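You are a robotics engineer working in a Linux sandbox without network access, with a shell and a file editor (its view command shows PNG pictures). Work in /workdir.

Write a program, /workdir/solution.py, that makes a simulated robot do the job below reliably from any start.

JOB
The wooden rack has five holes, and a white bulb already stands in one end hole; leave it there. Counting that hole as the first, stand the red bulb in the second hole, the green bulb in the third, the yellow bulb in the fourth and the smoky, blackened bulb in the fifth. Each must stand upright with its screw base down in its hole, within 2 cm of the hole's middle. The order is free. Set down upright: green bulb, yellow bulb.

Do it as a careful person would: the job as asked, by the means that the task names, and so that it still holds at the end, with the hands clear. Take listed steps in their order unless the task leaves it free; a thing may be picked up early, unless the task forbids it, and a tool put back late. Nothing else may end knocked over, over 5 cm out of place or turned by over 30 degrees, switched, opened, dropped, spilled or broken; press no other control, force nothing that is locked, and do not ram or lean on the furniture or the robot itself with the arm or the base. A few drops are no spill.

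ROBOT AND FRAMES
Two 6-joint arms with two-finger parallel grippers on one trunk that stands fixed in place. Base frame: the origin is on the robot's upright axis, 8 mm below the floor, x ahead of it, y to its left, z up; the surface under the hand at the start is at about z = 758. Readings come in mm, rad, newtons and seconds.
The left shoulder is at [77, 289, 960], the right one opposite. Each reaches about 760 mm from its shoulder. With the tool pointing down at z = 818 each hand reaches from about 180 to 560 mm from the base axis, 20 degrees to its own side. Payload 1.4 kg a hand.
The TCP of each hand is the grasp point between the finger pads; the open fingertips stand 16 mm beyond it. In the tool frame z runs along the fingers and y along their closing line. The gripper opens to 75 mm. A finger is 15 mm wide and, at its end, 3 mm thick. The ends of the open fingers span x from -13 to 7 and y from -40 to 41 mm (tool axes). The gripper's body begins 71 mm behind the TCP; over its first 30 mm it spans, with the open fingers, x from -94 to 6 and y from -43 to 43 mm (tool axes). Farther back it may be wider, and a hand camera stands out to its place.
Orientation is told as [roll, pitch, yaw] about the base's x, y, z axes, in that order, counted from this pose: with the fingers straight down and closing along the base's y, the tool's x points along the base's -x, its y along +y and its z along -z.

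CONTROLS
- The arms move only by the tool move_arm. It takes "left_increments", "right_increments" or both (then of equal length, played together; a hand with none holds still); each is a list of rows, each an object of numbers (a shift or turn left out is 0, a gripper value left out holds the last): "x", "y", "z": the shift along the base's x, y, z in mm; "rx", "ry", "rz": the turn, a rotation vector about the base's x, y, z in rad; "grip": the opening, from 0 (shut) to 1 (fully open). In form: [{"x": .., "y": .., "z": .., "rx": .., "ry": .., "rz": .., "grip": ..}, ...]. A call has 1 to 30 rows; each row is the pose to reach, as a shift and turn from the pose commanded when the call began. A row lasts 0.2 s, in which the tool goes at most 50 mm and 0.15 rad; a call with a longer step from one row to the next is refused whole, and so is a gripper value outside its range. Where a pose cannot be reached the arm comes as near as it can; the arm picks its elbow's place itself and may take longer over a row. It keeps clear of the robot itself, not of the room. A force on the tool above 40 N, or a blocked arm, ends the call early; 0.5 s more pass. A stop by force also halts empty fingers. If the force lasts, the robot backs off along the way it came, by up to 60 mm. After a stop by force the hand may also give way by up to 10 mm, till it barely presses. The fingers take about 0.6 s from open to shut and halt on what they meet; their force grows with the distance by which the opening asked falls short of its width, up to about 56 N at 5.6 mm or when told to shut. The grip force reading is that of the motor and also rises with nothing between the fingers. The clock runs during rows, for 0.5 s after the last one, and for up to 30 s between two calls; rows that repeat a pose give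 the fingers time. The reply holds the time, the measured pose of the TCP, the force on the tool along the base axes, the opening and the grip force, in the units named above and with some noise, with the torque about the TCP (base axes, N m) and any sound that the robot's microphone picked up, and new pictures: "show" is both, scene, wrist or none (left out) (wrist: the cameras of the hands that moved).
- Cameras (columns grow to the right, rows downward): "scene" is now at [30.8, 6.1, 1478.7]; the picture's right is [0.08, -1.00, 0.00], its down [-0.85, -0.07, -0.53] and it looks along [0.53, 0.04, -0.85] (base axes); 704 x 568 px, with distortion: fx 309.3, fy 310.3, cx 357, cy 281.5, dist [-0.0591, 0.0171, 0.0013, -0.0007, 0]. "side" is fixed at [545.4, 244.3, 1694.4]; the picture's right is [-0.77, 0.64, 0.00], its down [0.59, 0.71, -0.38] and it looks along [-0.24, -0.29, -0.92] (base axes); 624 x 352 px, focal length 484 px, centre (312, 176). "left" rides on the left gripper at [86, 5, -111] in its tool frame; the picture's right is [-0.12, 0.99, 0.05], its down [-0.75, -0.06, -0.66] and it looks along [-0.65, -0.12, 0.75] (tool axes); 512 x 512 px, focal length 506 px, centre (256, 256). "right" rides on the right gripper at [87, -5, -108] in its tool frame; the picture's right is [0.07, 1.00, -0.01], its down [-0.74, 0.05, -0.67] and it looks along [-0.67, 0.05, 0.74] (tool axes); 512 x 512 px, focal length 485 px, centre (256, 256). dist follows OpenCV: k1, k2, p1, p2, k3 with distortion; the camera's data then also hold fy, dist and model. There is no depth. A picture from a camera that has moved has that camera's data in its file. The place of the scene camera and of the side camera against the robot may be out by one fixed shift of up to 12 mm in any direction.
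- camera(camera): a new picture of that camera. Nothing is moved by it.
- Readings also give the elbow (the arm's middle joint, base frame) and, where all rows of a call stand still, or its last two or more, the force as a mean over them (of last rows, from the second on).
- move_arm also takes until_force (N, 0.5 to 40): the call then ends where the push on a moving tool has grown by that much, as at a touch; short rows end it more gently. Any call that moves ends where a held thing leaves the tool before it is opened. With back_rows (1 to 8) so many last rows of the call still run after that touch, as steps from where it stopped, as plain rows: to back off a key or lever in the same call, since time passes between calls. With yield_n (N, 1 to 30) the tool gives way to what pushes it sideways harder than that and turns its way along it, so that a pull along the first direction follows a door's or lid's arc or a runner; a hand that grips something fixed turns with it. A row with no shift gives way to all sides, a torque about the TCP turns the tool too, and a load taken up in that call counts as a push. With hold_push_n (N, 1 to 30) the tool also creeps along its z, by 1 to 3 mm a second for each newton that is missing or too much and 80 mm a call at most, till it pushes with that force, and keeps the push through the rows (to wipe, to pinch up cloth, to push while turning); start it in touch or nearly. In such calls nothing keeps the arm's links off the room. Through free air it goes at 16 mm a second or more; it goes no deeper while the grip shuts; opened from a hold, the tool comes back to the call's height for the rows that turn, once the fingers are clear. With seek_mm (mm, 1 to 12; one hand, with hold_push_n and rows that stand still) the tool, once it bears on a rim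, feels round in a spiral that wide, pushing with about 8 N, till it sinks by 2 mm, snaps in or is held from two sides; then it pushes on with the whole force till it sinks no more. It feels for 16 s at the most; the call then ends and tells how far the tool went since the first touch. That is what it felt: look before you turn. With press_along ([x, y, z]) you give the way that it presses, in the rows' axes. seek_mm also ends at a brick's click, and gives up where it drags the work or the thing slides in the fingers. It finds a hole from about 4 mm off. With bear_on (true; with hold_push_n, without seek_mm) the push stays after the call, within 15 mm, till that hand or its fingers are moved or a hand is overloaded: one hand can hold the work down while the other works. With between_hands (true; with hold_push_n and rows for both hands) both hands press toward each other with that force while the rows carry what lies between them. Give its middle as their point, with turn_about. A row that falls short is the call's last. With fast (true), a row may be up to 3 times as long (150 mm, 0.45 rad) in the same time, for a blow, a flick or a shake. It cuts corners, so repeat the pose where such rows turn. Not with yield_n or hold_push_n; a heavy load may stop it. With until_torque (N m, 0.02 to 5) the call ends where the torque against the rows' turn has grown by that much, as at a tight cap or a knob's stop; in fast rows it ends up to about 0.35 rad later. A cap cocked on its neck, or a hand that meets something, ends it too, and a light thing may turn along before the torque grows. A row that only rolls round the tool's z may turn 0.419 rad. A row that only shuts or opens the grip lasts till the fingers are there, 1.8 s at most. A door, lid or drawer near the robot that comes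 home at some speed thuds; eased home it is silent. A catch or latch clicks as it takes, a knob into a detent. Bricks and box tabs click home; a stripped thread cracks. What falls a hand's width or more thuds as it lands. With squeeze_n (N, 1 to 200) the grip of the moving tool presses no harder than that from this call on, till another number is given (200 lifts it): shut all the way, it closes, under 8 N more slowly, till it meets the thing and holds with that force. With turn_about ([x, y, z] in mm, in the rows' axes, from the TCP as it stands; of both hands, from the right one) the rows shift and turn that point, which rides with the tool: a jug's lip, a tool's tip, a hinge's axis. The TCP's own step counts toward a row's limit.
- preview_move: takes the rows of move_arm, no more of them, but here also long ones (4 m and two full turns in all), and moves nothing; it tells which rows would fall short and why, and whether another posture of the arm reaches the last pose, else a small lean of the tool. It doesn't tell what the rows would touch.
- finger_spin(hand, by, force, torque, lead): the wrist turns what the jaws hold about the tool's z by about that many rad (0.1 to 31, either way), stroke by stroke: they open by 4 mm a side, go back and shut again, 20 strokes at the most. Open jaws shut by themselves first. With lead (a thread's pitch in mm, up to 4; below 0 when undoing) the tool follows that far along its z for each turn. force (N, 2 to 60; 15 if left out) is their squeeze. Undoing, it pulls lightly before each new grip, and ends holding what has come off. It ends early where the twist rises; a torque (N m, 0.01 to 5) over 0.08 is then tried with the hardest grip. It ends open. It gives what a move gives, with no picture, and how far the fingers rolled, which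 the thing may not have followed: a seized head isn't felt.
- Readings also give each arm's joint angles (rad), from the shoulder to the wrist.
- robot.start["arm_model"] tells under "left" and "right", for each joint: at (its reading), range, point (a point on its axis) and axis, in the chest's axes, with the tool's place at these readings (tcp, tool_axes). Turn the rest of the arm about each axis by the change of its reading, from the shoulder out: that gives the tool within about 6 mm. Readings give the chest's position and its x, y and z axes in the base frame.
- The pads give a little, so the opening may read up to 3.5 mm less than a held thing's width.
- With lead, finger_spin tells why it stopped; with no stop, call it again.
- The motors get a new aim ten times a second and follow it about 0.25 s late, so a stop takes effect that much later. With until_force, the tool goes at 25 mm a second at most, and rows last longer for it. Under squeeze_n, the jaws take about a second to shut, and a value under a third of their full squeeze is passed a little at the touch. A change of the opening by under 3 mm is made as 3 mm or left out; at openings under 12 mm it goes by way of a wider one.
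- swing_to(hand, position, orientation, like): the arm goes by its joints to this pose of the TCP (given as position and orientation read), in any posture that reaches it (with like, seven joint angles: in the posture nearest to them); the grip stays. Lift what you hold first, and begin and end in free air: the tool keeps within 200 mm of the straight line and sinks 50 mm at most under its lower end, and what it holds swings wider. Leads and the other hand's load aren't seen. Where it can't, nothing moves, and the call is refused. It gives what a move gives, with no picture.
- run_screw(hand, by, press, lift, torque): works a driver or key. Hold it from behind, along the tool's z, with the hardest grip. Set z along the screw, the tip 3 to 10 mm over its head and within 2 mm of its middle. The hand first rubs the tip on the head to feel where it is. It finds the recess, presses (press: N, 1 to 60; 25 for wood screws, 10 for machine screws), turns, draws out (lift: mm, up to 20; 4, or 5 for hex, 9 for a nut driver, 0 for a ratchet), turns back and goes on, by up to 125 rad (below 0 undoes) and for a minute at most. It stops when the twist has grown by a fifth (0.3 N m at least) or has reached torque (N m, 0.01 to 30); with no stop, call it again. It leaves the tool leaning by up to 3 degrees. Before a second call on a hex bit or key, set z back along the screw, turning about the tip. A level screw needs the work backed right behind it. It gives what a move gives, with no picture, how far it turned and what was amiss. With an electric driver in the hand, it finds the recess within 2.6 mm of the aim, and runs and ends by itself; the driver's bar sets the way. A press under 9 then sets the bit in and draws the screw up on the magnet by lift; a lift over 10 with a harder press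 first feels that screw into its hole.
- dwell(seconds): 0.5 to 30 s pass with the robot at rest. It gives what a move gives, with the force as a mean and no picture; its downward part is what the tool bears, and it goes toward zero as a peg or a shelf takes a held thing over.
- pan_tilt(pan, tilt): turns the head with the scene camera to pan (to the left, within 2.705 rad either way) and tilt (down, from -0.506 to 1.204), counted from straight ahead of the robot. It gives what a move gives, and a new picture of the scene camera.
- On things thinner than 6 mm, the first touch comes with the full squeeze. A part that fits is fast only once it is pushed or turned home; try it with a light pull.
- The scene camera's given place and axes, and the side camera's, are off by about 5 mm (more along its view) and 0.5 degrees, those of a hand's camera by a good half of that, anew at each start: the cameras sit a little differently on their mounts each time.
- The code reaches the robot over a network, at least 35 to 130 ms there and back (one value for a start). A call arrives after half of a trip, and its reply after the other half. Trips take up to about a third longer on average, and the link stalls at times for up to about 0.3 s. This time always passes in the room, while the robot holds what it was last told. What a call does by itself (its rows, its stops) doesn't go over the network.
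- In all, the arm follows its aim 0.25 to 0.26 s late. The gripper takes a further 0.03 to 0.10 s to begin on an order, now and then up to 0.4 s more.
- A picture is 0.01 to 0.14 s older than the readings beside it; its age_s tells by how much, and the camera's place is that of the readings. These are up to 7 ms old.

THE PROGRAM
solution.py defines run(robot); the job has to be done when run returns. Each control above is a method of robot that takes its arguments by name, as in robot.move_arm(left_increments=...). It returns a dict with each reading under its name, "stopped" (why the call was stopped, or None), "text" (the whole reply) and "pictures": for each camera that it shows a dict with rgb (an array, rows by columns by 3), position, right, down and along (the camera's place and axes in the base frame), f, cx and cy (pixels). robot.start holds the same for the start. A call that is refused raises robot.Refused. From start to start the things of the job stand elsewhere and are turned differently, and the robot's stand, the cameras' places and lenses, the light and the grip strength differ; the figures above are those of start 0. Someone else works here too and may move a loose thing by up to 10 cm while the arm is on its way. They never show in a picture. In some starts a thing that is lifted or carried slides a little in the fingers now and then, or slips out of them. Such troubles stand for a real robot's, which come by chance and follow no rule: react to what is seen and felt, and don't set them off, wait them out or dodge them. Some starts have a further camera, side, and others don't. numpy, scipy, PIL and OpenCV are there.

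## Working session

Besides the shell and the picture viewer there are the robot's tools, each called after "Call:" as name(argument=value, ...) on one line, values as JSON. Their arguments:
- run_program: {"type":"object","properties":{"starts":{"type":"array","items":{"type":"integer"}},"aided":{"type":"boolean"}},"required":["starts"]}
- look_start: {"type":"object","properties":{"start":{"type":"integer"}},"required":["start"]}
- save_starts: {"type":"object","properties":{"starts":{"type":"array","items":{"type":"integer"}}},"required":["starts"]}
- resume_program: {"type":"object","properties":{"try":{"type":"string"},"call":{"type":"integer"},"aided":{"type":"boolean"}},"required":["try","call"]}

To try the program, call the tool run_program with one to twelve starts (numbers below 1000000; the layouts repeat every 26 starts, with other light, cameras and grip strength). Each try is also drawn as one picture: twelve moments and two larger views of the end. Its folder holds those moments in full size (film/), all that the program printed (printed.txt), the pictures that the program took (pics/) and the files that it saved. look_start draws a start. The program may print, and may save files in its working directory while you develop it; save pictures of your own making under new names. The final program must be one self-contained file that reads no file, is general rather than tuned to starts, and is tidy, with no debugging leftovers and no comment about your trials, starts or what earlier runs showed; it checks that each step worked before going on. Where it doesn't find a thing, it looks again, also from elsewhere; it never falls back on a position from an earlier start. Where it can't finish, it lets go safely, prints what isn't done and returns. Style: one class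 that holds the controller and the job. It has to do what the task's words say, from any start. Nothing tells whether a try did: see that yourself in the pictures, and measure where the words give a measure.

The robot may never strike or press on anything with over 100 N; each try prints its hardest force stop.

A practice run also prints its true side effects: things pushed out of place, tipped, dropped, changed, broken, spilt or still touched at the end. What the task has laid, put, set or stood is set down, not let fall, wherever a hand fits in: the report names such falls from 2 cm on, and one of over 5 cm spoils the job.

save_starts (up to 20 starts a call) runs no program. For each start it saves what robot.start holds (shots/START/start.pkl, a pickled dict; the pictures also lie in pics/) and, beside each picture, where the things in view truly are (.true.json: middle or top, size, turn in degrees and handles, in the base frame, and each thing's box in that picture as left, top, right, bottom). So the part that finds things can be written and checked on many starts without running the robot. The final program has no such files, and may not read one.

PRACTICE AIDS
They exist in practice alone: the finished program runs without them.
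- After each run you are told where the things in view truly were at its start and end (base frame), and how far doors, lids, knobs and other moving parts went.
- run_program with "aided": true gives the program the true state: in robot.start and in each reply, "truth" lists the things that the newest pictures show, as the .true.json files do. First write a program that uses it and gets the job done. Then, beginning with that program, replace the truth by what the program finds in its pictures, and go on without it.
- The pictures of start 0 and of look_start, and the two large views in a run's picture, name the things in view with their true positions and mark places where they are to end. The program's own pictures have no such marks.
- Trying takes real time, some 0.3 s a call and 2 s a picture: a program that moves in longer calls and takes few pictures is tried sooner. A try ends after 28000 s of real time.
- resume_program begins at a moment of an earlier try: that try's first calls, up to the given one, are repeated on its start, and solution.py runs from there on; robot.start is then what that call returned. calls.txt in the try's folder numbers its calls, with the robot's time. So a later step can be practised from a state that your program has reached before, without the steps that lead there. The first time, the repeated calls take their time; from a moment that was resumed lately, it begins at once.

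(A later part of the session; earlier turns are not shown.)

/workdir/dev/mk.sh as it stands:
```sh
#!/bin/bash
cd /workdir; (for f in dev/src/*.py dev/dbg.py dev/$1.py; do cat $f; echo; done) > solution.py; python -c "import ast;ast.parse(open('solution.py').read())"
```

```bash
cd /workdir && sed -n 1,420p dev/src/d_job.py
```

```text
# Grips ---------------------------------------------------------------------

def standing(name, centre):
    return Record(name=name, centre=centre, axis=-UP)


def lying_axes(bearings):
    return np.cos(DIP) * level(bearings) - np.sin(DIP) * UP


def upright(bulb):
    return norm(bulb.axis + UP) < 0.17


def foot_of(bulb):
    return bulb.centre + FOOT * bulb.axis


def ball_centres(bulb):
    return bulb.centre + np.outer(BALLS[:, 0], bulb.axis)


def without_bulb(view, bulb, margin):
    """The view with a bulb, grown by a margin in mm, left out."""
    ring = level(np.arange(24) * np.pi / 12)
    ring = ring @ tipping(UP, unit(bulb.centre - view.eye)).T
    rims = ball_centres(bulb)[:, None] + (BALLS[:, 1, None, None] + margin) * ring
    for pair in zip(rims, rims[1:]):
        view = hide(view, np.vstack(pair), 2)
    return view


def tipping(start, end):
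    """The least rotations that take unit vectors into others."""
    hinge = np.cross(start, end)
    return turn(unit(hinge) * np.arctan2(norm(hinge)[..., None], dot(start, end)))


def holding(centre, axes, back=0.0):
    """The pose that holds a globe at this centre, drawn back along the tool."""
    return centre - turned(axes, GRIP + [0, 0, back]), axes


def gripper_points(arm, gap):
    """Points on the fingers, the gripper's body, the wrist and the camera (tool frame)."""
    heights = np.linspace(FINGER[0, 0], FINGER[-1, 0], 8)
    return np.vstack([finger_points(gap, 1, heights), finger_points(gap, -1, heights),
                      grid([-94, -44, 6], [-55, -20, 20, 55], [-71]),
                      grid([-94, -44, 6], [-50, 0, 50], [-120, -165, -210, -255]),
                      arm.camera.eye + grid([-25, 25], [-25, 25], [15])])


def leaning(arm, point, tilt, yaw):
    """Tool axes that point down, turned by yaw and tilted away from the shoulder."""
    hinge = unit(np.cross(point - arm.pivots[0], UP))
    return turn(tilt * hinge) @ turn(yaw * UP) @ TOOL_DOWN


def poses_between(arm, start, end, step):
    """Poses on the straight way; a long turn goes the way that the wrist can."""
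    first, last = inverse(arm, *start)[0], inverse(arm, *end)[0]
    if abs(last[-1] - first[-1]) > 2.4:
        middle = (start[0] + end[0]) / 2, forward(arm, (first + last) / 2)[1]
        legs = [(start, middle), (middle, end)]
    else:
        legs = [(start, end)]
    poses = []
    for (origin, frame), (goal, goal_frame) in legs:
        spin = turn_between(frame, goal_frame)
        count = int(max(norm(goal - origin) / step, norm(spin) / 0.11)) + 1
        poses += [(origin + share * (goal - origin), turn(share * spin) @ frame)
                  for share in np.arange(1, count + 1) / count]
    return poses


def way_through(arm, waypoints, step):
    poses = [pose for start, end in zip(waypoints, waypoints[1:])
             for pose in poses_between(arm, start, end, step)]
    return tuple(np.array(column) for column in zip(*poses))


def in_short_steps(arm, joints):
    """Joint readings within the limits, with more put in where a row would be too long."""
    joints = np.vstack([arm.aim, np.clip(joints + arm.sag, *arm.limits.T) - arm.sag])
    positions, axes = forward(arm, joints)
    sizes = np.maximum(norm(np.diff(positions, axis=0)) / 40,
                       norm(turn_between(axes[:-1], axes[1:])) / 0.12)
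    return np.vstack([np.linspace(start, end, int(size) + 2)[1:]
                      for start, end, size in zip(joints, joints[1:], sizes)])


def foot_arc(arm, joints):
    """How a held bulb's foot moves for each rad of the shoulder alone."""
    positions, axes = true_pose(arm, joints + np.outer([0, 0.01], SHOULDER))
    before, after = positions + axes @ foot_of(arm.load)
    return (after - before) / 0.01


def foot_visibility(arm, holds):
    """How well the hand camera sees a held bulb's foot and what is under it, up to 1."""
    camera = arm.camera
    to_globe, to_screw = GRIP - camera.eye, unit(GRIP + COLLAR * holds - camera.eye)
    beside_globe = norm(np.cross(to_screw, to_globe)) - GLOBE
    pixels = project(camera, GRIP + (FOOT + 12) * holds)
    inside = np.minimum(pixels, camera.clear.shape[0] - pixels).min(-1)
    return np.minimum(np.minimum((beside_globe + 5) / 8, (inside - 15) / 60), 1)


class BulbJob:
    """The controller and the job. A step that fails raises RuntimeError."""

    def __init__(self, robot):
        self.robot = robot
        self.reply = robot.start
        self.arms = {hand: make_arm(hand, robot.start) for hand in SIDE}
        self.bench = BENCH_Z
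        self.rack = None
        self.bulbs = {}
        self.seated = {}
        self.last_held = {}
        self.searched = {name: [] for name in HOLE_OF}
        self.tried_grips = {name: [] for name in HOLE_OF}

    # Moving ----------------------------------------------------------------

    def pose(self, arm):
        return true_pose(arm, read_joints(arm, self.reply))

    def restart(self, arm):
        """Count the next rows from where the arm is, as the robot does after a stop."""
        arm.command = read_pose(self.reply, arm.hand)
        arm.aim, arm.sag = read_joints(arm, self.reply), 0 * arm.sag

    def send(self, arm, rows, show=False, **options):
        try:
            self.reply = self.robot.move_arm(**{arm.hand + "_increments": rows},
                                             show="wrist" if show else "none", **options)
        except self.robot.Refused as refusal:
            raise RuntimeError(f"a move was refused: {refusal}") from refusal
        if self.reply["stopped"]:
            self.restart(arm)
            raise RuntimeError(f"the {arm.hand} arm stopped: {self.reply['stopped']}")

    def play(self, arm, joints, show=False):
        """Run through joint readings."""
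        joints = in_short_steps(arm, joints)
        for first in range(0, len(joints), 30):
            aims = joints[first:first + 30]
            positions, axes = forward(arm, aims + arm.sag)
            steps = np.hstack([positions - arm.command[0], turn_between(arm.command[1], axes)])
            self.send(arm, [dict(zip(("x", "y", "z", "rx", "ry", "rz"), row))
                            for row in steps.tolist()], show and first + 30 >= len(joints))
            arm.command, arm.aim = (positions[-1], axes[-1]), aims[-1]
            if "out of reach" in self.reply["text"]:
                self.restart(arm)
                raise RuntimeError(f"a pose is out of the {arm.hand} arm's reach")

    def move(self, arm, *waypoints, step=30.0, settle=True, show=False):
        """Go through poses.

        To settle, a fading shake frees the joints from their friction. What then
        remains is sag, which later moves make up for.
        """
        joints = joints_for(arm, *way_through(arm, [true_pose(arm, arm.aim), *waypoints], step))
        if not settle:
            self.play(arm, joints, show)
            return
        self.play(arm, np.vstack([joints, joints[-1] + np.outer(SHAKE, JOINT_STICTION)]), show)
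        reached = read_joints(arm, self.reply)
        if norm(forward(arm, reached)[0] - forward(arm, arm.aim)[0]) > 18:
            self.restart(arm)
            raise RuntimeError(f"the {arm.hand} hand did not get to its aim")
        arm.sag = np.clip(arm.sag + np.clip((arm.aim - reached) / 2, -0.012, 0.012), -0.04, 0.04)

    def look_from(self, arm, *waypoints, **manner):
        self.move(arm, *waypoints, show=True, **manner)
        return hand_view(arm, self.reply)

    def above(self, pose):
        """The pose raised to the height where an empty hand travels."""
        position, axes = pose
        way = unit(UP - axes[..., 2])
        rise = np.maximum(self.bench + TRAVEL_HEIGHT - position[..., 2:], 0)
        return position + way * rise / way[..., 2:], axes

    def park(self, arm):
        place, here = PARKED * [1, SIDE[arm.hand], 1], self.pose(arm)
        if norm(here[0] - place) > 60:
            self.move(arm, self.above(here), (place, leaning(arm, place, 0.25, 0)), step=35)

    def clearance(self, points, without):
        """How far points keep from the bench, the rack and all bulbs but one."""
        local = (points - self.rack.centre + RACK_HEIGHT / 2 * UP) @ self.rack.axes
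        outside = np.abs(local) - np.array([RACK_LENGTH, RACK_WIDTH, RACK_HEIGHT]) / 2
        room = np.minimum(points[..., 2] - self.bench, outside.max(-1))
        for bulb in self.bulbs.values():
            if bulb.name != without:
                for centre, radius in zip(ball_centres(bulb), BALLS[:, 1]):
                    room = np.minimum(room, norm(points - centre) - radius)
        return room

    # Looking ---------------------------------------------------------------

    def empty_holes(self):
        return [index for index in range(len(HOLES)) if index not in self.seated.values()]

    def survey(self):
        """Park the hands and look with the head, from more sides while something is missing."""
        for arm in self.arms.values():
            self.park(arm)
        loose, seen = {}, False
        for pan, tilt in HEAD_VIEWS:
            self.reply = self.robot.pan_tilt(pan=pan, tilt=tilt)
            view = make_view(self.reply["pictures"]["scene"])
            seen = seen or self.survey_rack(view)
            if seen:
                loose = {**self.survey_bench(view), **loose}
                if all(name in self.seated or name in loose for name in HOLE_OF):
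                    break
        if not seen:
            raise RuntimeError("the rack is not in sight")
        self.bulbs.update(loose)
        note("survey", self.rack.centre, self.seated, {n: b.centre for n, b in loose.items()})

    def bench_spots(self):
        return grid(np.arange(*BENCH_X, 3.0), np.arange(*BENCH_Y, 3.0), [self.bench + FOOT])

    def survey_rack(self, view):
        """Keep the rack and the bulbs in it; tells whether the picture shows it."""
        rack = find_rack(view, self.bench, find_globes(view, self.bench_spots()),
                         30 if self.rack is None else 0.01)
        if rack is not None:
            self.rack, self.bench = rack, rack.centre[2] - RACK_HEIGHT
            self.seated = find_seated(view, rack)
            self.bulbs = {name: standing(name, seats(rack)[i]) for name, i in self.seated.items()}
        return rack is not None

    def survey_bench(self, view):
        """The loose bulbs, taken to be standing. Places searched in vain count for less."""
        for bulb in self.bulbs.values():
            view = without_bulb(view, bulb, 0)
        spots, scores = globe_scores(view, self.bench_spots())
        loose = {}
        for name, score in scores.items():
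            if score.max() > 0.5 and name not in self.seated:
                score = score * 0.5 ** self.times_searched(name, spots, 60)
                loose[name] = standing(name, spots[score.argmax()])
        return loose

    def times_searched(self, name, spots, radius):
        return sum(norm(spots - place) < radius for place in self.searched[name])

    def expect(self, name):
        """Where to look for a bulb: in turn where the head saw it, and round where it was."""
        if name in self.bulbs and len(self.searched[name]) % 2 == 0:
            return self.bulbs[name]
        spots = grid(np.arange(*SEARCH_X, 20), np.arange(*SEARCH_Y, 20), [self.bench + FOOT])
        costs = (norm(spots - self.last_held.get(name, self.rack.centre))
                 + 1000 * self.times_searched(name, spots, 160))
        return standing(name, spots[costs.argmin()])

    def overlook(self, arm, point, tilt, yaw, distance):
        """Look at a point from travel height or above, with the least tilt from this one on."""
        sight = (unit(np.array([0, 0, 45.0]) - arm.camera.eye)
                 + rays(arm.camera, arm.camera.middle * [1, 0.6]))
        for extra in np.arange(0, 1.0, 0.05):
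            axes = leaning(arm, point, tilt + extra, -SIDE[arm.hand] * yaw)
            start, along = point - axes @ arm.camera.eye, unit(axes @ sight)
            least = (self.bench + TRAVEL_HEIGHT - start[2]) / max(-along[2], 0.1)
            pose = start - along * max(distance, least), axes
            if joint_room(arm, *pose) > 0.1:
                return self.look_from(arm, self.above(self.pose(arm)), pose)
        raise RuntimeError(f"the {arm.hand} hand cannot look there")

    def calibrate(self, arm):
        """Find the arm's joint errors from several views of the rack."""
        rack, holes, sightings = self.rack, self.empty_holes(), []
        arm.offsets, arm.shift = 0 * arm.offsets, 0 * arm.shift
        for viewpoint in 2 * CALIBRATION_VIEWS:
            view = self.overlook(arm, hole_tops(rack)[1:].mean(0), *viewpoint)
            found = sight_rack(view, rack, holes, 0.15 if sightings else 0.35)
            if found is not None:
                position, axes = self.pose(arm)
                sightings.append((read_joints(arm, self.reply),
                                  (found.centre - position) @ axes, axes.T @ found.axes))
                misses = fit_arm(arm, rack, sightings)
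            if len(sightings) == len(CALIBRATION_VIEWS):
                break
        self.survey()
        moved = norm(hole_tops(self.rack) - hole_tops(rack)).max() > 10
        if moved or len(sightings) < 3 or misses.max() > 16:
            raise RuntimeError(f"the {arm.hand} hand's views of the rack disagree")
        arm.calibrated = True
        note("cal", arm.hand, misses, np.degrees(arm.offsets), arm.shift)

    def ready_arms(self):
        arms = [arm for arm in self.arms.values() if arm.calibrated]
        if not arms:
            raise RuntimeError("neither arm is calibrated")
        return arms

    def inspect(self, name):
        """Look at a bulb from close by, to learn if it is there and how it stands or lies."""
        bulb = self.expect(name)
        arm = min(self.ready_arms(), key=lambda arm: norm(bulb.centre - arm.pivots[0]))
        self.searched[name].append(bulb.centre)
        for viewpoint in INSPECTION_VIEWS:
            found = self.find_loose(self.overlook(arm, bulb.centre, *viewpoint), bulb, 120)
            if found is not None and norm(found.centre - bulb.centre) < 15:
                self.searched[name].clear()
                self.bulbs[name] = bulb if upright(found) else found
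                return self.bulbs[name]
            bulb = found or bulb
        raise RuntimeError(f"the {name} bulb is not where it was looked for")

    def find_loose(self, view, bulb, spread):
        """A loose bulb in a hand's picture, within a spread of where it was, or None."""
        shifts, heights = np.arange(-spread, spread + 1, 2.5), np.arange(-8, 9, 4)
        if spread > 30:
            heights = self.bench + np.arange(GLOBE, 110, 9) - bulb.centre[2]
        for other in self.bulbs.values():
            nearer = norm(other.centre - view.eye) < norm(bulb.centre - view.eye)
            if other.name != bulb.name and (nearer or other.name == "white"):
                view = without_bulb(view, other, 2)
        lying, found = lying_axes(np.arange(0, 2 * np.pi, 0.04)), []
        for spot in find_globes(view, bulb.centre + grid(shifts, shifts, heights))[bulb.name]:
            centre = fit_globe(view, spot)
            high = centre[2] > self.bench + FOOT - 14
            found.append(fit_bulb(view, bulb, centre, -UP[None] if high else lying))
        best = max(found, key=lambda item: item.match, default=None)
        note("loose", bulb.name, best and (best.centre - bulb.centre, best.axis * 57.3, best.match), [f.match for f in found if norm(f.centre - best.centre) > 10])
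        sketch(view, best)
        return best if best is not None and best.match > 0.3 else None

    def find_held(self, arm, view):
        """The bulb between a hand's fingers; keeps how it lies in the tool frame."""
        view, load, shifts = in_tool_frame(arm, view), arm.load, np.arange(-14.4, 14.5, 1.2)
        spots = load.centre + grid(shifts, shifts[6:-6], shifts)
        roundness = match(view, globe_outline(view.eye, spots, 64), 2.5)
        starts = [load.centre] + [spots[i] for i in best_apart(spots, roundness, 3, 4)]
        axes = turn(0.025 * grid(np.arange(-10, 11), np.arange(-32, 33), [0])) @ load.axis
        best = max((fit_bulb(view, load, centre, axes) for centre in starts),
                   key=lambda bulb: bulb.match - norm(bulb.centre - load.centre) / 200)
        note("held", best.centre, best.axis * 57.3, "lean", (self.pose(arm)[1] @ best.axis)[:2] * 57.3, best.match)
        sketch(view, best)
        if best.match < 0.25:
            raise RuntimeError(f"the {load.name} bulb is not seen between the fingers")
        arm.load = best
        return self.held(arm)

    def held(self, arm):
        position, axes = self.pose(arm)
        return Record(name=arm.load.name, centre=position + axes @ arm.load.centre,
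                      axis=axes @ arm.load.axis)

    def find_rack_near(self, view, rack, held):
        """The rack in a hand's picture, placed by the rim of the held bulb's hole, or None."""
        holes, shifts = self.empty_holes(), np.arange(-27, 28, 1.5)
        view = without_bulb(view, held, 0.5)
        for bulb in self.bulbs.values():
            view = without_bulb(view, bulb, 4)
        centres = rack.centre + grid(shifts, shifts, np.arange(-8, 9, 4))
        values, _ = agreement(view, rack_outline(view.eye, centres, rack.axes, holes), 2.0)
        guess = Record(centre=centres[values.sum(-1).argmax()], axes=rack.axes)
        found = fit_rack(view, guess, holes, [3, 3, 3, 0.01, 0.01, 0.015], (8, 5, 3, 3))
        hole = hole_tops(found)[HOLE_OF[held.name]]
        shift = fit_outline(view, lambda x: rim_outline(hole + x), [5, 5, 5], (4, 3, 2, 2))
        found.centre += shift
        note("rack", hole + shift - hole_tops(rack)[HOLE_OF[held.name]], shift, in_picture(view, rim_outline(hole + shift))[2].mean(), match(view, rim_outline(hole + shift)), found.match)
        sketch(view, held, found, holes)
        seen = found.match > 0.2 and match(view, rim_outline(hole + shift)) > 0.4
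        return found if seen else None

    # Planning --------------------------------------------------------------

    def merit(self, arm, bulb, axes, watched):
        """How good it is to take or leave a bulb with these tool axes; below 0 won't do.

        The arm has to reach, the gripper to keep clear, and the camera should
        see the spot that lies so far along the bulb's axis as watched tells.
        """
        grip, back = holding(bulb.centre, axes), holding(bulb.centre, axes, STANDOFF)
        lifted = grip[0] + (self.bench + CARRY_HEIGHT - bulb.centre[2]) * UP, axes
        room = np.min([joint_room(arm, *pose) for pose in (grip, lifted, self.above(back))], 0)
        points = gripper_points(arm, OPEN) - GRIP
        points = np.vstack([points, points - [0, 0, STANDOFF]])
        clear = np.zeros_like(room)
        clear[room > 0] = self.clearance(
            bulb.centre + points @ np.swapaxes(axes[room > 0], -1, -2), bulb.name).min(-1)
        spot = bulb.centre + watched * bulb.axis
        sight = unit(grip[0] + turned(axes, arm.camera.eye) + 0.7 * watched * UP - spot)
        others = [other.centre - spot for other in self.bulbs.values() if other.name != bulb.name]
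        beside = np.min([norm(o - sight * np.maximum(dot(sight, o), 0)) for o in others], 0)
        return np.min([(room - 0.02) / 0.3, (clear - 3) / 15,
                       np.clip(0.4 + (beside - GLOBE) / 30, 0.05, 1)], 0)

    def best_plan(self, bulb, goals, holds, worth):
        """The best arm, goal and tool axes to take a bulb and leave it there, or None.

        holds are the bulb's possible axes in the tool frame; worth(arm) rates them.
        """
        frames = tipping(holds @ TOOL_DOWN.T, -UP) @ TOOL_DOWN
        frames = turn(np.outer(SPINS, UP)) @ frames[:, None]
        take, plans = tipping(-UP, bulb.axis) @ frames, []
        repeats = sum(norm(norm(take - old)) < 0.4 for old in self.tried_grips[bulb.name])
        for arm, goal in itertools.product(self.ready_arms(), goals):
            leave = tipping(-UP, goal.axis) @ frames
            merits = np.broadcast_arrays(
                (self.merit(arm, bulb, take, 25) * 0.8 ** repeats)[:, :, None],
                self.merit(arm, goal, leave, SEAT)[:, None], worth(arm)[:, None, None])
            rolls = [inverse(arm, *holding(end.centre, axes))[0][..., -1]
                     for end, axes in ((bulb, take), (goal, leave))]
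            effort = (0.1 * np.abs(rolls[0][:, :, None] - rolls[1][:, None])
                      + norm(bulb.centre + goal.centre - 2 * arm.pivots[0]) / 2000
                      + norm(bulb.centre - goal.centre) / 1000)
            least = np.min(merits, 0)
            scores = np.where(least > 0, least + np.sum(merits, 0) - effort, -np.inf)
            hold, first, second = best = np.unravel_index(scores.argmax(), scores.shape)
```

```bash
cd /workdir && sed -n 420,760p dev/src/d_job.py
```

```text
            hold, first, second = best = np.unravel_index(scores.argmax(), scores.shape)
            if least[best] > 0:
                plans.append(Record(score=scores[best], merit=least[best], arm=arm, goal=goal,
                                    take=take[hold, first], leave=leave[hold, second]))
                note("option", bulb.name, arm.hand, scores.max(), goal.centre, goal.axis * 57.3, holds[hold] * 57.3, [m[best] for m in merits])
        return max(plans, key=lambda plan: plan.score, default=None)

    def plan_insertion(self, bulb):
        """The best way to bring a bulb to its hole in one grip, or None."""
        holds = unit(grid(np.arange(-0.1, 0.61, 0.1), np.arange(-0.6, 0.61, 0.1), [1]))
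        return self.best_plan(bulb, [standing(bulb.name, seats(self.rack)[HOLE_OF[bulb.name]])],
                              holds, lambda arm: foot_visibility(arm, holds) - 1.2 * holds[:, 1] ** 2)

    def free_places(self, bulb, axis):
        """A bulb as it would rest with this axis at roomy places near it, before the rack."""
        front = -np.sign(self.rack.centre @ self.rack.axes[:, 1])
        places = grid(np.arange(-300, 301, 30), front * np.array([100, 130, 160]), [0])
        places = self.rack.centre + places @ self.rack.axes.T + (FOOT - RACK_HEIGHT) * UP
        room = np.minimum(self.clearance(places, bulb.name),
                          self.clearance(places + FOOT * axis * [1, 1, 0], bulb.name))
        places[:, 2] = self.bench + max(-FOOT * axis[2], GLOBE)
        return [Record(name=bulb.name, centre=places[i], axis=axis)
                for i in best_apart(places, room - norm(places - bulb.centre) / 20, 70, 4)]

    def plan_shift(self, bulb, axes):
        """The best way to put a bulb on a free part of the bench with one of these axes."""
        pitch, aside = grid(np.radians(np.arange(-100, 121, 10)), [-0.5, -0.25, 0, 0.25, 0.5]).T
        holds = unit(np.column_stack([np.sin(pitch), aside, np.cos(pitch)]))
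        worth = 1 - 0.15 * np.abs(pitch) - 0.3 * (pitch < 0) - 0.5 * np.abs(aside)
        goals = [goal for axis in axes for goal in self.free_places(bulb, axis)]
        return self.best_plan(bulb, goals, holds, lambda arm: worth)

    def choose_plan(self, bulb):
        """A plan for a bulb, and the step that ends it.

        A bulb that lies, or cannot go to its hole in one grip, is first stood on
        the bench; one that is hard to stand up is first laid crosswise.
        """
        if upright(bulb) and HOLE_OF[bulb.name] in self.empty_holes():
            plan = self.plan_insertion(bulb)
            if plan:
                return plan, self.insert
        plan = self.plan_shift(bulb, [-UP])
        if not plan or plan.merit < 0.2:
            crosswise = self.plan_shift(bulb, lying_axes([-np.pi / 2, np.pi / 2]))
            if crosswise and (not plan or crosswise.merit > 1.5 * plan.merit):
                return crosswise, self.lay
        if not plan:
            raise RuntimeError(f"no hand can get at the {bulb.name} bulb")
        return plan, self.stand

    def plan_leaving(self, arm):
        """The best free place and tool axes to stand the held bulb."""
        bulb, axes = self.held(arm), self.carrying(arm, 0 * UP, self.pose(arm)[1])[1]
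        axes, goals = turn(np.outer(SPINS, UP)) @ axes, self.free_places(bulb, -UP)
        merits = np.array([self.merit(arm, goal, axes, SEAT) for goal in goals])
        if merits.max() <= 0:
            raise RuntimeError(f"the {bulb.name} bulb cannot be stood up as it is held")
        scores = np.where(merits > 0, np.minimum(merits, 0.6) - 0.1 * np.abs(SPINS), -np.inf)
        place, spin = np.unravel_index(scores.argmax(), scores.shape)
        return goals[place], axes[spin]

    def plan_way(self, arm, goal, axes):
        """Poses that lift the held bulb and take it over the goal, low and round obstacles."""
        def over(centre, frame, rise):
            height = self.bench + CARRY_HEIGHT + rise
            return np.r_[centre[:2], height] - frame @ arm.load.centre, frame

        start, start_axes = self.held(arm).centre, self.pose(arm)[1]
        points = np.vstack([gripper_points(arm, 2 * GLOBE), ball_centres(arm.load)])
        radii = np.r_[np.zeros(len(points) - len(BALLS)), BALLS[:, 1]]
        aside = unit(np.cross(goal - start, UP))
        frames = way_through(arm, [self.pose(arm), holding(goal, axes)], 10)[1]
        ways, scores = [], []
        for share, detour, rise in grid([0.25, 0.5, 0.75], np.arange(-120, 121, 30), [0, 40, 85]):
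            via = start + share * (goal - start) + detour * aside
            way = [over(start, start_axes, rise), over(via, frames[int(share * len(frames))], rise),
                   over(goal, axes, rise), over(goal, axes, 0)]
            places, turns = way_through(arm, way, 12)
            clear = self.clearance(places[:, None] + points @ np.swapaxes(turns, 1, 2), None)
            room = joint_room(arm, places, turns).min()
            ways.append(way)
            scores.append(min((clear - radii).min(), 20) + 200 * min(room - 0.04, 0)
                          - abs(detour) / 40 - rise / 15)
        note("carry", max(scores), grid([0.25, 0.5, 0.75], np.arange(-120, 121, 30), [0, 40, 85])[np.argmax(scores)])
        return ways[int(np.argmax(scores))]

    # Handling --------------------------------------------------------------

    def grips(self, arm):
        return 2 * GLOBE - 14 < self.reply[arm.hand + "_finger_gap"] < 2 * GLOBE + 4

    def check_grip(self, arm):
        if not self.grips(arm):
            raise RuntimeError(f"the {arm.hand} hand does not hold its bulb")

    def line_up(self, arm, bulb, axes):
        """Bring the open fingers right before a bulb; returns it as seen from there."""
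        self.move(arm, self.above(self.pose(arm)),
                  self.above(holding(bulb.centre, axes, STANDOFF)), settle=False)
        for tolerance in (3, 4, 5, 6):
            view = self.look_from(arm, holding(bulb.centre, axes, STANDOFF), step=20)
            found = self.find_loose(view, bulb, 25)
            if found is None or norm(found.axis - bulb.axis) > 0.3:
                break
            position, frame = self.pose(arm)
            note("lined", (found.centre - position) @ frame - GRIP)
            if norm(((found.centre - position) @ frame - GRIP)[:2]) < tolerance:
                return found
            bulb = found
        raise RuntimeError(f"the {bulb.name} bulb is not where it was")

    def pick(self, arm, bulb, axes):
        """Slide the fingers over a bulb's globe, centre them on it and grip."""
        bulb = self.line_up(arm, bulb, axes)
        arm.load = Record(name=bulb.name, centre=GRIP, axis=bulb.axis @ axes)
        for tolerance in np.outer([1, 1, 1.3, 1.6, 2], [3, 1.5, 3.5]):
            view = self.look_from(arm, holding(bulb.centre, axes), step=10)
            position, frame = self.pose(arm)
            arm.load.centre, arm.load.axis = (bulb.centre - position) @ frame, bulb.axis @ frame
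            bulb = self.find_held(arm, view)
            note("at grip", arm.load.centre - GRIP)
            if (np.abs(arm.load.centre - GRIP) < tolerance).all():
                del self.bulbs[bulb.name]
                self.seated.pop(bulb.name, None)
                self.send(arm, [{"grip": 0.0}], squeeze_n=SQUEEZE)
                self.check_grip(arm)
                return
        raise RuntimeError(f"the fingers do not centre on the {bulb.name} bulb")

    def carry(self, arm, goal, axes):
        """Take the held bulb over the goal; returns the hand's view there."""
        lifted, *way = self.plan_way(arm, goal.centre, axes)
        self.move(arm, lifted, step=12)
        self.check_grip(arm)
        view = self.look_from(arm, *way, step=22)
        self.check_grip(arm)
        return view

    def carrying(self, arm, foot, axes):
        """The pose near these tool axes that has the held bulb upright on this point."""
        axes = tipping(axes @ arm.load.axis, -UP) @ axes
        return foot - axes @ foot_of(arm.load), axes

    def hover(self, arm, target, axes):
        """Hold the bulb's foot just over a point, on the shoulder's arc; returns the view."""
        landed = joints_for(arm, *self.carrying(arm, target, axes))
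        raised = landed + LOW_HOVER / foot_arc(arm, landed)[2] * SHOULDER
        view = self.look_from(arm, true_pose(arm, raised), step=6)
        self.check_grip(arm)
        return view

    def on_course(self, arm, target):
        offset, arc = foot_of(self.held(arm)) - target, foot_arc(arm, arm.aim)
        note("hover", offset, offset - arc * offset[2] / arc[2], arm.sag * 1e3)
        return offset[2] > 2.5 and norm(offset - arc * offset[2] / arc[2]) < 0.9

    def touch_down(self, arm, target):
        """Land the foot by the shoulder alone; friction holds the other joints still."""
        position, axes = true_pose(arm, arm.aim)
        height = (position + axes @ foot_of(arm.load) - target)[2]
        dip = np.linspace(-0.007, (height + 8) / -foot_arc(arm, arm.aim)[2], 8)
        self.play(arm, arm.aim + np.outer(JOINT_STICTION @ SHOULDER + dip, SHOULDER))

    def depth(self, arm, place):
        return place[2] - foot_of(self.held(arm))[2]

    def sink(self, arm, place, axes):
        """Press the held bulb gently down at a place for as long as it gives."""
        for _ in range(5):
            depth = self.depth(arm, place)
            joints = joints_for(arm, *self.carrying(arm, place - (depth + 8) * UP, axes))
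            self.play(arm, np.linspace(arm.aim, joints + JOINT_STICTION * SHOULDER, len(SHAKE))
                      + np.outer(0.6 * SHAKE, JOINT_STICTION))
            self.check_grip(arm)
            note("depth", foot_of(self.held(arm)) - place)
            if self.depth(arm, place) < depth + 2.5:
                return

    def ease(self, arm):
        """Take the strain off the arm, and see that the held bulb is upright."""
        self.play(arm, np.linspace(arm.aim, read_joints(arm, self.reply), 3), show=True)
        return upright(self.find_held(arm, hand_view(arm, self.reply)))

    def release(self, arm):
        """Open the fingers and draw them back from the bulb."""
        self.send(arm, [{"grip": 1.0}])
        position, axes = self.pose(arm)
        self.last_held[arm.load.name], arm.load = position, None
        self.move(arm, (position - STANDOFF * axes[:, 2], axes), step=8, settle=False)

    def aim_at_hole(self, arm, rack, aside, axes):
        """Settle over the hole anew until the foot will hit it; returns the rack as last seen."""
        index = HOLE_OF[arm.load.name]
        for _ in range(7):
            view = self.hover(arm, hole_tops(rack)[index] + aside, axes)
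            rack = self.find_rack_near(view, rack, self.find_held(arm, view)) or rack
            if self.on_course(arm, hole_tops(rack)[index] + aside):
                break
        return rack

    def insert(self, arm, goal, axes):
        """Stand the held bulb in its hole; where it lands on the rim, lift it and aim anew."""
        rack, view = self.rack, self.carry(arm, goal, axes)
        for attempt in range(10):
            rack = self.find_rack_near(view, rack, self.find_held(arm, view))
            if rack is None:
                raise RuntimeError("the rack is not where it was")
            if self.merit(arm, goal, self.carrying(arm, 0 * UP, axes)[1][None], SEAT) < -0.1:
                raise RuntimeError(f"the {goal.name} bulb has turned in the fingers")
            aside = np.sqrt(max(attempt - 1, 0)) * level(2.4 * attempt)
            rack = self.aim_at_hole(arm, rack, aside, axes)
            hole = hole_tops(rack)[HOLE_OF[goal.name]]
            self.touch_down(arm, hole + aside)
            note("PECK", goal.name, attempt, foot_of(self.held(arm)) - hole)
            if self.depth(arm, hole) > 0:
                self.sink(arm, hole + aside, axes)
            if self.depth(arm, hole) > SUNK and self.ease(arm) and self.depth(arm, hole) > SUNK:
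                note("SEATED", foot_of(self.held(arm)) - hole)
                self.release(arm)
                return
            raised = np.r_[foot_of(self.held(arm))[:2], hole[2] + 15]
            view = self.look_from(arm, self.carrying(arm, raised, axes),
                                  self.carrying(arm, hole + HOVER * UP, axes), step=6)
            self.check_grip(arm)
        raise RuntimeError(f"the {goal.name} bulb does not go into its hole")

    def stand(self, arm, goal, axes):
        """Stand the held bulb on the bench."""
        self.find_held(arm, self.carry(arm, goal, axes))
        self.hover(arm, foot_of(goal), axes)
        self.touch_down(arm, foot_of(goal))
        self.sink(arm, foot_of(goal), axes)
        if not self.ease(arm):
            raise RuntimeError(f"the {goal.name} bulb does not stand upright")
        self.release(arm)

    def lay(self, arm, goal, axes):
        """Lay the held bulb on the bench."""
        self.carry(arm, goal, axes)
        self.lower(arm)

    def lower(self, arm):
        """Put the held bulb straight down on what is under it."""
        gap = (self.clearance(ball_centres(self.held(arm)), None) - BALLS[:, 1]).min()
        position, axes = self.pose(arm)
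        try:
            self.move(arm, (position - (gap + 3) * UP, axes), step=8)
        finally:
            self.release(arm)

    def let_go(self, arm):
        """Empty a hand: stand its bulb on the bench, or failing that put it down as it is."""
        for _ in range(2):
            if arm.load is not None and self.grips(arm):
                try:
                    self.stand(arm, *self.plan_leaving(arm))
                except RuntimeError as trouble:
                    print(f"While setting a bulb down: {trouble}.")
                    note("TROUBLE", trouble)
        if arm.load is not None:
            (self.lower if self.grips(arm) else self.release)(arm)

    # The job ---------------------------------------------------------------

    def handle(self, name):
        """Bring a bulb to its hole, or first put it where it can be gripped for that."""
        bulb = self.inspect(name)
        plan, ending = self.choose_plan(bulb)
        note("plan", name, plan.arm.hand, plan.score, plan.merit, ending.__name__, plan.goal.centre, plan.goal.axis * 57.3)
        self.tried_grips[name].append(plan.take)
        for arm in self.arms.values():
            if arm is not plan.arm:
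                self.park(arm)
        self.pick(plan.arm, bulb, plan.take)
        ending(plan.arm, plan.goal, plan.leave)
        self.survey()

    def undone(self):
        return [name for name, hole in HOLE_OF.items() if self.seated.get(name) != hole]

    def recover(self):
        """Empty the hands and take stock; tells whether that worked."""
        for _ in range(4):
            try:
                for arm in self.arms.values():
                    self.let_go(arm)
                self.survey()
                return True
            except RuntimeError as trouble:
                print(f"While taking stock: {trouble}.")
        return False

    def work(self):
        """Take the open steps in turn; one that keeps failing waits for the others."""
        tries = dict.fromkeys([*self.arms, *HOLE_OF], 0)
        able = self.recover()
        while able and self.undone():
            steps = [hand for hand, arm in self.arms.items() if not arm.calibrated] + self.undone()
            step = min(steps, key=lambda step: tries[step] // 4)
            tries[step] += 1
            if tries[step] > MOST_TRIES:
                break
            try:
                if step in self.arms:
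                    self.calibrate(self.arms[step])
                else:
                    self.handle(step)
            except RuntimeError as trouble:
                print(f"Starting over: {trouble}.")
                note("TROUBLE", trouble)
                able = self.recover()
        for name in self.undone():
            print(f"Not done: the {name} bulb is not seen in hole {HOLE_OF[name] + 1}.")
        if not self.undone():
            print("All bulbs stand in their holes.")


def run(robot):
    BulbJob(robot).work()
```

```bash
cd /workdir && cat dev/x7.py dev/x6.py dev/x5.py; cut -c1-220 runs/018_start577780/notes.txt | head -120; cat runs/018_start577780/printed.txt | tail -20
```

```text
class Faulty(BulbJob):
    """Practice harness: falsifies what the program believes."""
    def __init__(self, robot):
        super().__init__(robot)
        self.rng = np.random.default_rng(int(abs(sum(robot.start["left_position"]) * 10 + sum(robot.start["right_position"]) * 1000)))
        self.faults = dict(zip(HOLE_OF, map(str, self.rng.permutation(["early", "late", "rack", "slide"]))))
        note("FAULT", self.faults)
    def due(self, name, kind):
        if self.faults.get(name) == kind:
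            del self.faults[name]; self.d = self.rng.uniform(30, 100) * level(self.rng.uniform(0, 6.28)); note("FAULT", name, kind, self.d); return True
    def inspect(self, name):
        if name in self.bulbs and self.due(name, "early"): self.bulbs[name].centre = self.bulbs[name].centre + self.d
        b = super().inspect(name)
        if self.due(name, "late"): b.centre = b.centre + self.d
        return b
    def insert(self, arm, goal, axes):
        if self.due(goal.name, "rack"):
            self.rack.centre = self.rack.centre + self.d; goal.centre = goal.centre + self.d
            for n in self.seated: self.bulbs[n].centre = self.bulbs[n].centre + self.d
        if self.due(goal.name, "slide"):
            arm.load.centre = arm.load.centre + np.array([self.d[0], 0, self.d[1]]) / 10; arm.load.axis = turn(np.array([0, self.d[0] / 300, 0])) @ arm.load.axis
        super().insert(arm, goal, axes)
run = wrapped(lambda robot: Faulty(robot).work())
class Faulty(BulbJob):
    """Practice harness: opens the fingers once while carrying one bulb."""
    def __init__(self, robot):
        super().__init__(robot)
        self.rng = np.random.default_rng(int(abs(sum(robot.start["left_position"]) * 10 + sum(robot.start["right_position"]) * 1000)))
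        self.victims = [str(n) for n in self.rng.choice(list(HOLE_OF), 2, replace=False)]
        note("FAULT victims", self.victims)
    def carry(self, arm, goal, axes):
        if arm.load.name in self.victims:
            self.victims.remove(arm.load.name)
            lifted, via, *_ = self.plan_way(arm, goal.centre, axes)
            for _ in range(30):
                tipped = lifted[0] - 25 * UP, turn(0.4 * level(self.rng.uniform(0, 6.28))) @ lifted[1]
                if joint_room(arm, *tipped) > 0.05: break
            self.move(arm, lifted, tipped, step=12, settle=False)
            self.send(arm, [{"grip": 1.0}] * 6)
            self.send(arm, [{"grip": 0.0}])
            raise RuntimeError("FAULT dropped")
        return super().carry(arm, goal, axes)
run = wrapped(lambda robot: Faulty(robot).work())
run = wrapped(run)
#0 camera -0.40 37.65 0.89
#0 camera 0.55 36.10 0.85
#0 FAULT {'red': 'rack', 'green': 'early', 'yellow': 'slide', 'smoky': 'late'}
#2 survey [543.2  52.5 794.5] {'white': 0} {'red': array([552., 271., 839.]), 'green': array([360.,  67., 839.]), 'yellow': array([396., -47., 839.]), 'smoky': array([ 471., -164.,  839.])}
#8 survey [543.1  52.5 794.5] {'white': 0} {'red': array([552., 271., 839.]), 'green': array([360.,  67., 839.]), 'yellow': array([396., -47., 839.]), 'smoky': array([ 480., -164.,  839.])}
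#8 cal left [2.8 2.3 4.  2. ] [-0.  -0.6 -0.  -0.1  3.3 -0.2  0. ] [ 7.5  3.2 -6. ]
#14 survey [543.1  52.5 794.5] {'white': 0} {'red': array([552., 271., 839.]), 'green': array([360.,  67., 839.]), 'yellow': array([396., -47., 839.]), 'smoky': array([ 480., -164.,  839.])}
#14 cal right [2.6 2.1 3.6 1.9] [-0.  -0.3  0.  -0.2  1.6  2.1  1.6] [-2.4  5.1 -2.3]
#15 loose red ([-3.8  1.2 -0.8] [  0.9   0.7 -57.3] 0.63) (0.22 0.19 0.23)
#15 option red left 3.12 [542.7 120.5 847. ] [ -0.   -0.  -57.3] [15.8 15.8 52.7] (1.00 1.00 0.91)
#15 plan red left 3.12 0.91 insert [542.7 120.5 847. ] [ -0.   -0.  -57.3]
#17 loose red ([-4.5  1.3 -0.7] [  1.2   1.7 -57.3] 0.67) (0.09 -0.05 0.11)
#17 lined [-0.9  2.9 53.9]
#18 loose red ([ 0.   1.2 -0.2] [  1.2   1.8 -57.3] 0.67) (0.20 -0.02 0.13 0.04)
#18 lined [-1.6 -1.2 53. ]
#19 held [-2.3  1.1 -4. ] [13.7 15.4 53.5] lean [1.5 2. ] 0.74
#19 at grip [0.7 1.1 1. ]
#20 FAULT red rack [62.6 45.2  0. ]
#20 carry 15.38 [  0.2 120.    0. ]
#22 TRUTH moved wooden bulb rack (546.00 52.00 775.00) (560.00 56.00 774.00) 0
#22 TRUTH moved white bulb (543.00 188.00 820.00) (564.00 202.00 822.00) 19
#22 held [-4.  -0.1 -4.8] [12.5 18.6 52.7] lean [-1.3  3.8] 0.70
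#22 rack [25.1 25.3  8. ] [0.5 0.3 0.5] 0.27 0.10 0.06
#22 TROUBLE the rack is not where it was
#22 carry 18.54 [0.2 0.  0. ]
#24 held [-5.2 -0.2 -4.3] [11.9 18.6 52.9] lean [-0.2  0.8] 0.65
#27 depth [ 1.1 -0.2 -2.3]
#28 held [-5.1 -0.2 -4.4] [11.7 18.4 53. ] lean [0.5 0.1] 0.58
#32 survey [556.8  56.1 794.5] {'white': 0} {'red': array([480., 154., 839.]), 'green': array([360.,  67., 839.]), 'yellow': array([396., -47., 839.]), 'smoky': array([ 480., -164.,  839.])}
#33 loose red ([-0.4 -0.6 -3.3] [  0.9   0.1 -57.3] 0.61) (0.26 0.15)
#33 option red left 3.19 [563.5 123.8 847. ] [ -0.   -0.  -57.3] [15.8 15.8 52.7] (1.00 1.00 0.91)
#33 plan red left 3.19 0.91 insert [563.5 123.8 847. ] [ -0.   -0.  -57.3]
#35 loose red ([-3.2  0.5 -0.4] [  2.    0.8 -57.3] 0.62) (0.04 0.03 0.11)
#35 lined [ 2.1  2.5 54. ]
#36 loose red ([-0.3 -0.3  0.5] [  1.9   0.9 -57.3] 0.62) (0.13 0.08 0.03 0.02)
#36 lined [ 0.6  0.1 54.8]
#37 held [-2.   0.3 -3.7] [13.6 15.1 53.6] lean [2.3 1.1] 0.65
#37 at grip [1.  0.3 1.3]
#38 carry 18.56 [0.2 0.  0. ]
#40 held [-1.7 -0.1 -3.4] [13.  16.5 53.3] lean [0.4 2.9] 0.67
#40 rack [-0.5  3.4  0.4] [-0.4 -0.7  1.5] 0.69 0.97 0.48
#41 held [-1.7 -0.2 -3.5] [13.1 16.4 53.3] lean [ 0.9 -0.3] 0.68
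#41 rack [-0.2 -1.2 -0.6] [-0.2 -0.3  0.8] 0.55 0.97 0.43
#41 hover [2.1 0.7 7.1] [0.  1.4 0. ] [-0.6 -3.2  0.  -9.   4.3 -1.6  2.6]
#42 held [-1.7 -0.2 -3.5] [13.  16.5 53.3] lean [ 1.1 -0.4] 0.68
#42 rack [-0.3  0.5  0.2] [-0.3 -0.5  1.1] 0.56 0.97 0.43
#42 hover [ 3.5 -2.3 10.4] [ 0.6 -1.2  0. ] [-1.1 -2.5  0.  -7.5  3.5 -1.4  1.6]
#43 held [-1.7 -0.2 -3.5] [13.  16.4 53.3] lean [ 0.8 -0.4] 0.67
#43 rack [ 0.5  1.2 -0.4] [-0.3 -0.4  0.9] 0.53 0.97 0.42
#43 hover [ 1.1 -1.7  9.9] [-1.7 -0.7  0. ] [-0.6 -2.5  0.  -6.2  0.2 -0.1  2. ]
#44 held [-1.7 -0.2 -3.5] [13.  16.5 53.3] lean [ 1.  -0.5] 0.68
#44 rack [-0.2 -0.2  0.1] [-0.2 -0.4  0.8] 0.58 0.97 0.43
#44 hover [ 2.7 -1.3 10.5] [-0.3 -0.3  0. ] [-0.7 -1.1  0.  -5.6 -0.8  1.1  2.3]
#45 PECK red 0 [ -1.8   0.4 -10.4]
#46 depth [ -0.9   0.8 -21.4]
#47 depth [  1.7  -0.1 -22.2]
#48 held [-1.8 -0.2 -3.4] [12.5 16.6 53.4] lean [0.1 0.7] 0.53
#48 SEATED [  2.    1.  -20.9]
#52 survey [556.6  56.1 794.5] {'white': 0, 'red': 1} {'green': array([360.,  67., 839.]), 'yellow': array([396., -47., 839.]), 'smoky': array([ 474., -161.,  839.])}
#52 FAULT green early [ 69.9 -47.8   0. ]
#53 loose green ([-68.   48.8  -0.3] [  0.    0.  -57.3] 0.77) (0.25)
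#54 loose green ([-2.  -1.5 -0.3] [ -0.4  -1.7 -57.3] 0.69) (0.28 0.23)
#54 option green left 3.07 [556.6  56.1 847. ] [ -0.   -0.  -57.3] [ 15.8 -15.8  52.7] (1.00 0.92 0.91)
#54 option green right 2.80 [556.6  56.1 847. ] [ -0.   -0.  -57.3] [27.9 18.6 46.5] (1.00 0.85 0.87)
#54 plan green left 3.07 0.91 insert [556.6  56.1 847. ] [ -0.   -0.  -57.3]
#56 loose green ([-2.9 -1.5  0.5] [  0.5  -1.  -57.3] 0.67) (0.05 0.04 0.02)
#56 lined [-0.2 -3.6 53.7]
#57 loose green ([-0.3 -0.6  0.1] [  0.5  -0.9 -57.3] 0.67) (0.12 0.07)
#57 lined [ 0.3 -1.5 54.6]
#58 held [-4.1  1.9 -5.3] [ 14.3 -15.2  53.4] lean [ 0.8 -1.3] 0.69
#58 at grip [-1.1  1.9 -0.3]
#59 held [-2.2  0.3 -4.6] [ 14.5 -15.3  53.3] lean [ 0.8 -1.3] 0.70
#59 at grip [0.8 0.3 0.4]
#60 carry 18.52 [0.2 0.  0. ]
#62 held [-0.9  0.2 -4.6] [ 14.6 -16.6  52.9] lean [-0.6 -1.2] 0.59
#62 rack [ 0.2 -1.3  2. ] [ 0.  -0.1 -0.1] 0.55 0.90 0.69
#63 held [-0.9  0.2 -4.6] [ 14.5 -16.7  52.9] lean [ 0.7 -0.7] 0.57
#63 rack [-0.4 -0.7  0.2] [ 0. -0. -0.] 0.59 0.88 0.73
#63 hover [ 3.  -1.  10.1] [0.5 0.4 0. ] [-0.4 -4.5  0.  -5.  -0.4  3.2  0.8]
#64 PECK green 0 [ -0.    2.6 -10. ]
#65 depth [ -0.3   1.4 -21.3]
#66 depth [  1.4   0.6 -22.3]
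#67 held [-1.   0.2 -4.6] [ 13.9 -16.7  53. ] lean [ 0.2 -0.1] 0.48
#67 SEATED [  0.9   1.1 -20.9]
#71 survey [556.5  56.2 794.5] {'white': 0, 'red': 1, 'green': 2} {'yellow': array([396., -47., 839.]), 'smoky': array([ 474., -161.,  839.])}
#72 loose yellow ([-1.9 -0.1  1.6] [  0.5   0.6 -57.3] 0.68) (0.36 0.31)
#72 option yellow left 2.91 [549.9 -11.5 847. ] [ -0.   -0.  -57.3] [ 24.1 -19.3  48.3] (1.00 0.87 0.86)
#72 option yellow right 3.27 [549.9 -11.5 847. ] [ -0.   -0.  -57.3] [29.1  9.7 48.4] (1.00 1.00 0.97)
#72 plan yellow right 3.27 0.97 insert [549.9 -11.5 847. ] [ -0.   -0.  -57.3]
#74 loose yellow ([-1.8  0.3 -0.5] [  0.5   1.2 -57.3] 0.66) (0.08 0.20 -0.06)
#74 lined [-2.   0.4 53.9]
#75 held [-2.5  1.1 -4.6] [27.3  9.7 49.5] lean [1. 2.] 0.60
#75 at grip [0.5 1.1 0.4]
#76 FAULT yellow slide [ 47.8 -62.6   0. ]
#76 carry 18.70 [0.2 0.  0. ]
#78 held [-2.4  0.2 -4.4] [27.2 10.3 49.4] lean [0.8 2.2] 0.59
#78 rack [-0.3  0.   2.1] [-0.3 -0.5  0.7] 1.00 1.00 0.81
#79 held [-2.5  0.2 -4.5] [27.4 10.5 49.2] lean [0. 0.] 0.57
#79 rack [ 0.3  0.6 -0.9] [-0.7 -1.3  1.9] 0.55 1.00 0.60
#79 hover [ 0.3 -0.6  5. ] [-0.9 -1.4  0. ] [-0.8 -6.   0.  -3.3 -1.5 -2.5 -1. ]
#80 held [-2.5  0.2 -4.5] [27.4 10.5 49.2] lean [0.7 0.3] 0.57
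#80 rack [-0.  -0.1  0.4] [-0.5 -1.   1.5] 0.64 0.99 0.63
#80 hover [2.4 2.2 8.3] [0.3 1.  0. ] [-1.4 -9.4  0.   2.6 -5.1 -2.4 -1. ]
#81 held [-2.5  0.1 -4.5] [27.4 10.5 49.2] lean [0.7 0.5] 0.57
#81 rack [ 0.1 -0.4 -0.2] [-0.6 -1.2  1.8] 0.64 1.00 0.65
#81 hover [ 1.5  0.8 10.7] [-1.1 -0.7  0. ] [-0.8 -6.6  0.   0.5 -6.2 -1.3 -0. ]
#82 held [-2.5  0.2 -4.4] [27.3 10.5 49.3] lean [0.9 0.7] 0.58
#82 rack [-0.2  0.2  0.2] [-0.5 -1.   1.5] 0.66 0.99 0.65
#82 hover [2.3 1.3 9.8] [-0.1 -0.1  0. ] [-0.6 -4.8  0.  -0.8 -6.  -0.4  0.1]
#83 PECK yellow 0 [-0.8 -0.3 -8.5]
#84 depth [ -1.1  -0.2 -21.5]
#85 depth [  2.7   2.  -23.5]
#86 held [-2.5  0.1 -4.6] [27.  10.8 49.4] lean [0.3 0.8] 0.46
#86 SEATED [  2.    3.4 -22.3]
#90 survey [556.4  56.2 794.5] {'white': 0, 'red': 1, 'green': 2, 'yellow': 3} {'smoky': array([ 474., -161.,  839.])}
#91 loose smoky ([-3.1 -1.6  1.3] [  0.8   0.1 -57.3] 0.49) (0.25 0.19 0.16)
#91 FAULT smoky late [87.  33.7  0. ]
#91 option smoky right 3.41 [543.2 -79.2 847. ] [ -0.   -0.  -57.3] [25.6 -0.  51.3] (1.00 1.00 1.00)
#91 plan smoky right 3.41 1.00 insert [543.2 -79.2 847. ] [ -0.   -0.  -57.3]
#93 loose smoky ([ 20.  -24.7  -7.1] [  0.6  -0.4 -57.3] 0.07) (0.03 0.01 0.05)
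Starting over: the rack is not where it was.
Starting over: the smoky bulb is not where it was.
All bulbs stand in their holes.
```

```bash
cd /workdir && dev/mk.sh x6 && cat dev/dbg.py | head -80; cat dev/stat.py
```

```text
# ---- development only ----
import pickle, time, traceback
np.set_printoptions(suppress=True, precision=1, linewidth=220, legacy="1.25")
LOG, TRUTH, SK = [], {}, [0]
TN = {'red': 'red bulb', 'green': 'green bulb', 'yellow': 'yellow bulb', 'smoky': 'blackened bulb', 'white': 'white bulb'}
def fmt(a):
    if isinstance(a, float): return '%.2f' % a
    if isinstance(a, (list, tuple)): return '(' + ' '.join(map(fmt, a)) + ')'
    return str(a)
def note(*a):
    with open('notes.txt', 'a') as f: print('#%d' % (len(LOG) - 1), *map(fmt, a), file=f)
def sketch(view, bulb=None, rack=None, holes=()):
    im = (view.rgb[..., ::-1] * (0.8 + 0.2 * view.clear[..., None])).astype(np.uint8).copy()
    full = Record(**{**vars(view), 'clear': np.ones_like(view.clear)})
    for v, o, col in ((full, bulb and bulb_outline(view.eye, bulb.centre, bulb.axis, bulb.name == 'smoky'), (255, 0, 255)), (view, rack and rack_outline(view.eye, rack.centre, rack.axes, holes), (255, 255, 0))):
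        if o:
            p, n, s = in_picture(v, o)
            for q in p[s]: cv2.circle(im, tuple(np.round(q * 8).astype(int)), 6, col, -1, cv2.LINE_AA, 3)
    cv2.imwrite('sk%03d.png' % (len(LOG) - 1), im)
class Spy:
    def __init__(s, robot):
        s.r, s.start, s.Refused = robot, robot.start, robot.Refused; LOG.append(('start', {}, robot.start)); s.see(robot.start)
    def see(s, r):
        for t in r.get('truth', []):
            o = TRUTH.get(t['name'])
            if o and 'centre' in t and ('bulb' in t['name']) and norm(np.array(o['centre']) - t['centre']) > 6 and min(norm(np.array(r.get(h + '_position', [0, 0, 0])) - t['centre']) + (r.get(h + '_finger_gap', 0) > 65) * 99 for h in SIDE) > 60:
                note('TRUTH moved', t['name'], o['centre'], t['centre'], t.get('tilt'))
            TRUTH[t['name']] = t
    def __getattr__(s, name):
        def f(**k):
            r = getattr(s.r, name)(**k); LOG.append((name, k, r)); s.see(r)
            if r.get("stopped") or any(w in r.get("text", "") for w in ("sound", "reach", "heard")): note("STOP/SOUND", r.get("stopped"), [l for l in r["text"].split("\n") if any(w in l for w in ("sound", "reach", "heard", "command"))])
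            return r
        return f
def wrapped(main):
    def run(robot):
        try: main(Spy(robot))
        except Exception: print(traceback.format_exc()); note(traceback.format_exc())
        finally: pickle.dump(LOG, open('log.pkl', 'wb'))
    return run
import glob,re,sys,numpy as np
np.set_printoptions(suppress=True,precision=0,linewidth=200)
V=lambda s,i=0:np.array(re.findall(r'\[([^\]]*)\]',s)[i].split(),float)
for f in sorted(glob.glob('runs/%s_*/notes.txt'%sys.argv[1])):
    L=open(f).read().split('\n'); g=[];first=False;ms=[];rs=[];lo=[];fa=[0];p='';ca=[];cal=[];se=[]
    for l in L:
        if ' loose ' in l and 'None' not in l:
            first=True; lo.append(float(re.findall(r'\] (-?\d\.\d\d)\)',l)[0])); fa+=map(float,l.split('(')[-1][:-1].split())
        if 'at grip' in l and first: g.append(V(l)); first=False
        if ' held' in l: ms.append(float(l.split()[-1]))
        if ' rack [' in l: rs.append((np.linalg.norm(V(l)),float(l.split()[-1]),float(l.split()[-2])))
        if ' PECK' in l: p+=l.split()[2][0]
        if ' carry' in l: ca.append(float(l.split()[2]))
        if ' cal ' in l: cal.append(V(l).max())
        if ' SEATED' in l: se.append(V(l)[2])
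    try: print(f[5:-10],'grip',np.abs(g).max(0),'held',min(ms),'loose',min(lo),max(fa),'rack',round(max(r[0] for r in rs)),min(r[1] for r in rs),min(r[2] for r in rs),'carry',min(ca),'cal',max(cal),np.array(se),p)
    except Exception as e: print(f,e)
    for l in L:
        if re.search('TROUBLE|STOP|TRUTH|Error|None',l): print('     ',l[:200])
```

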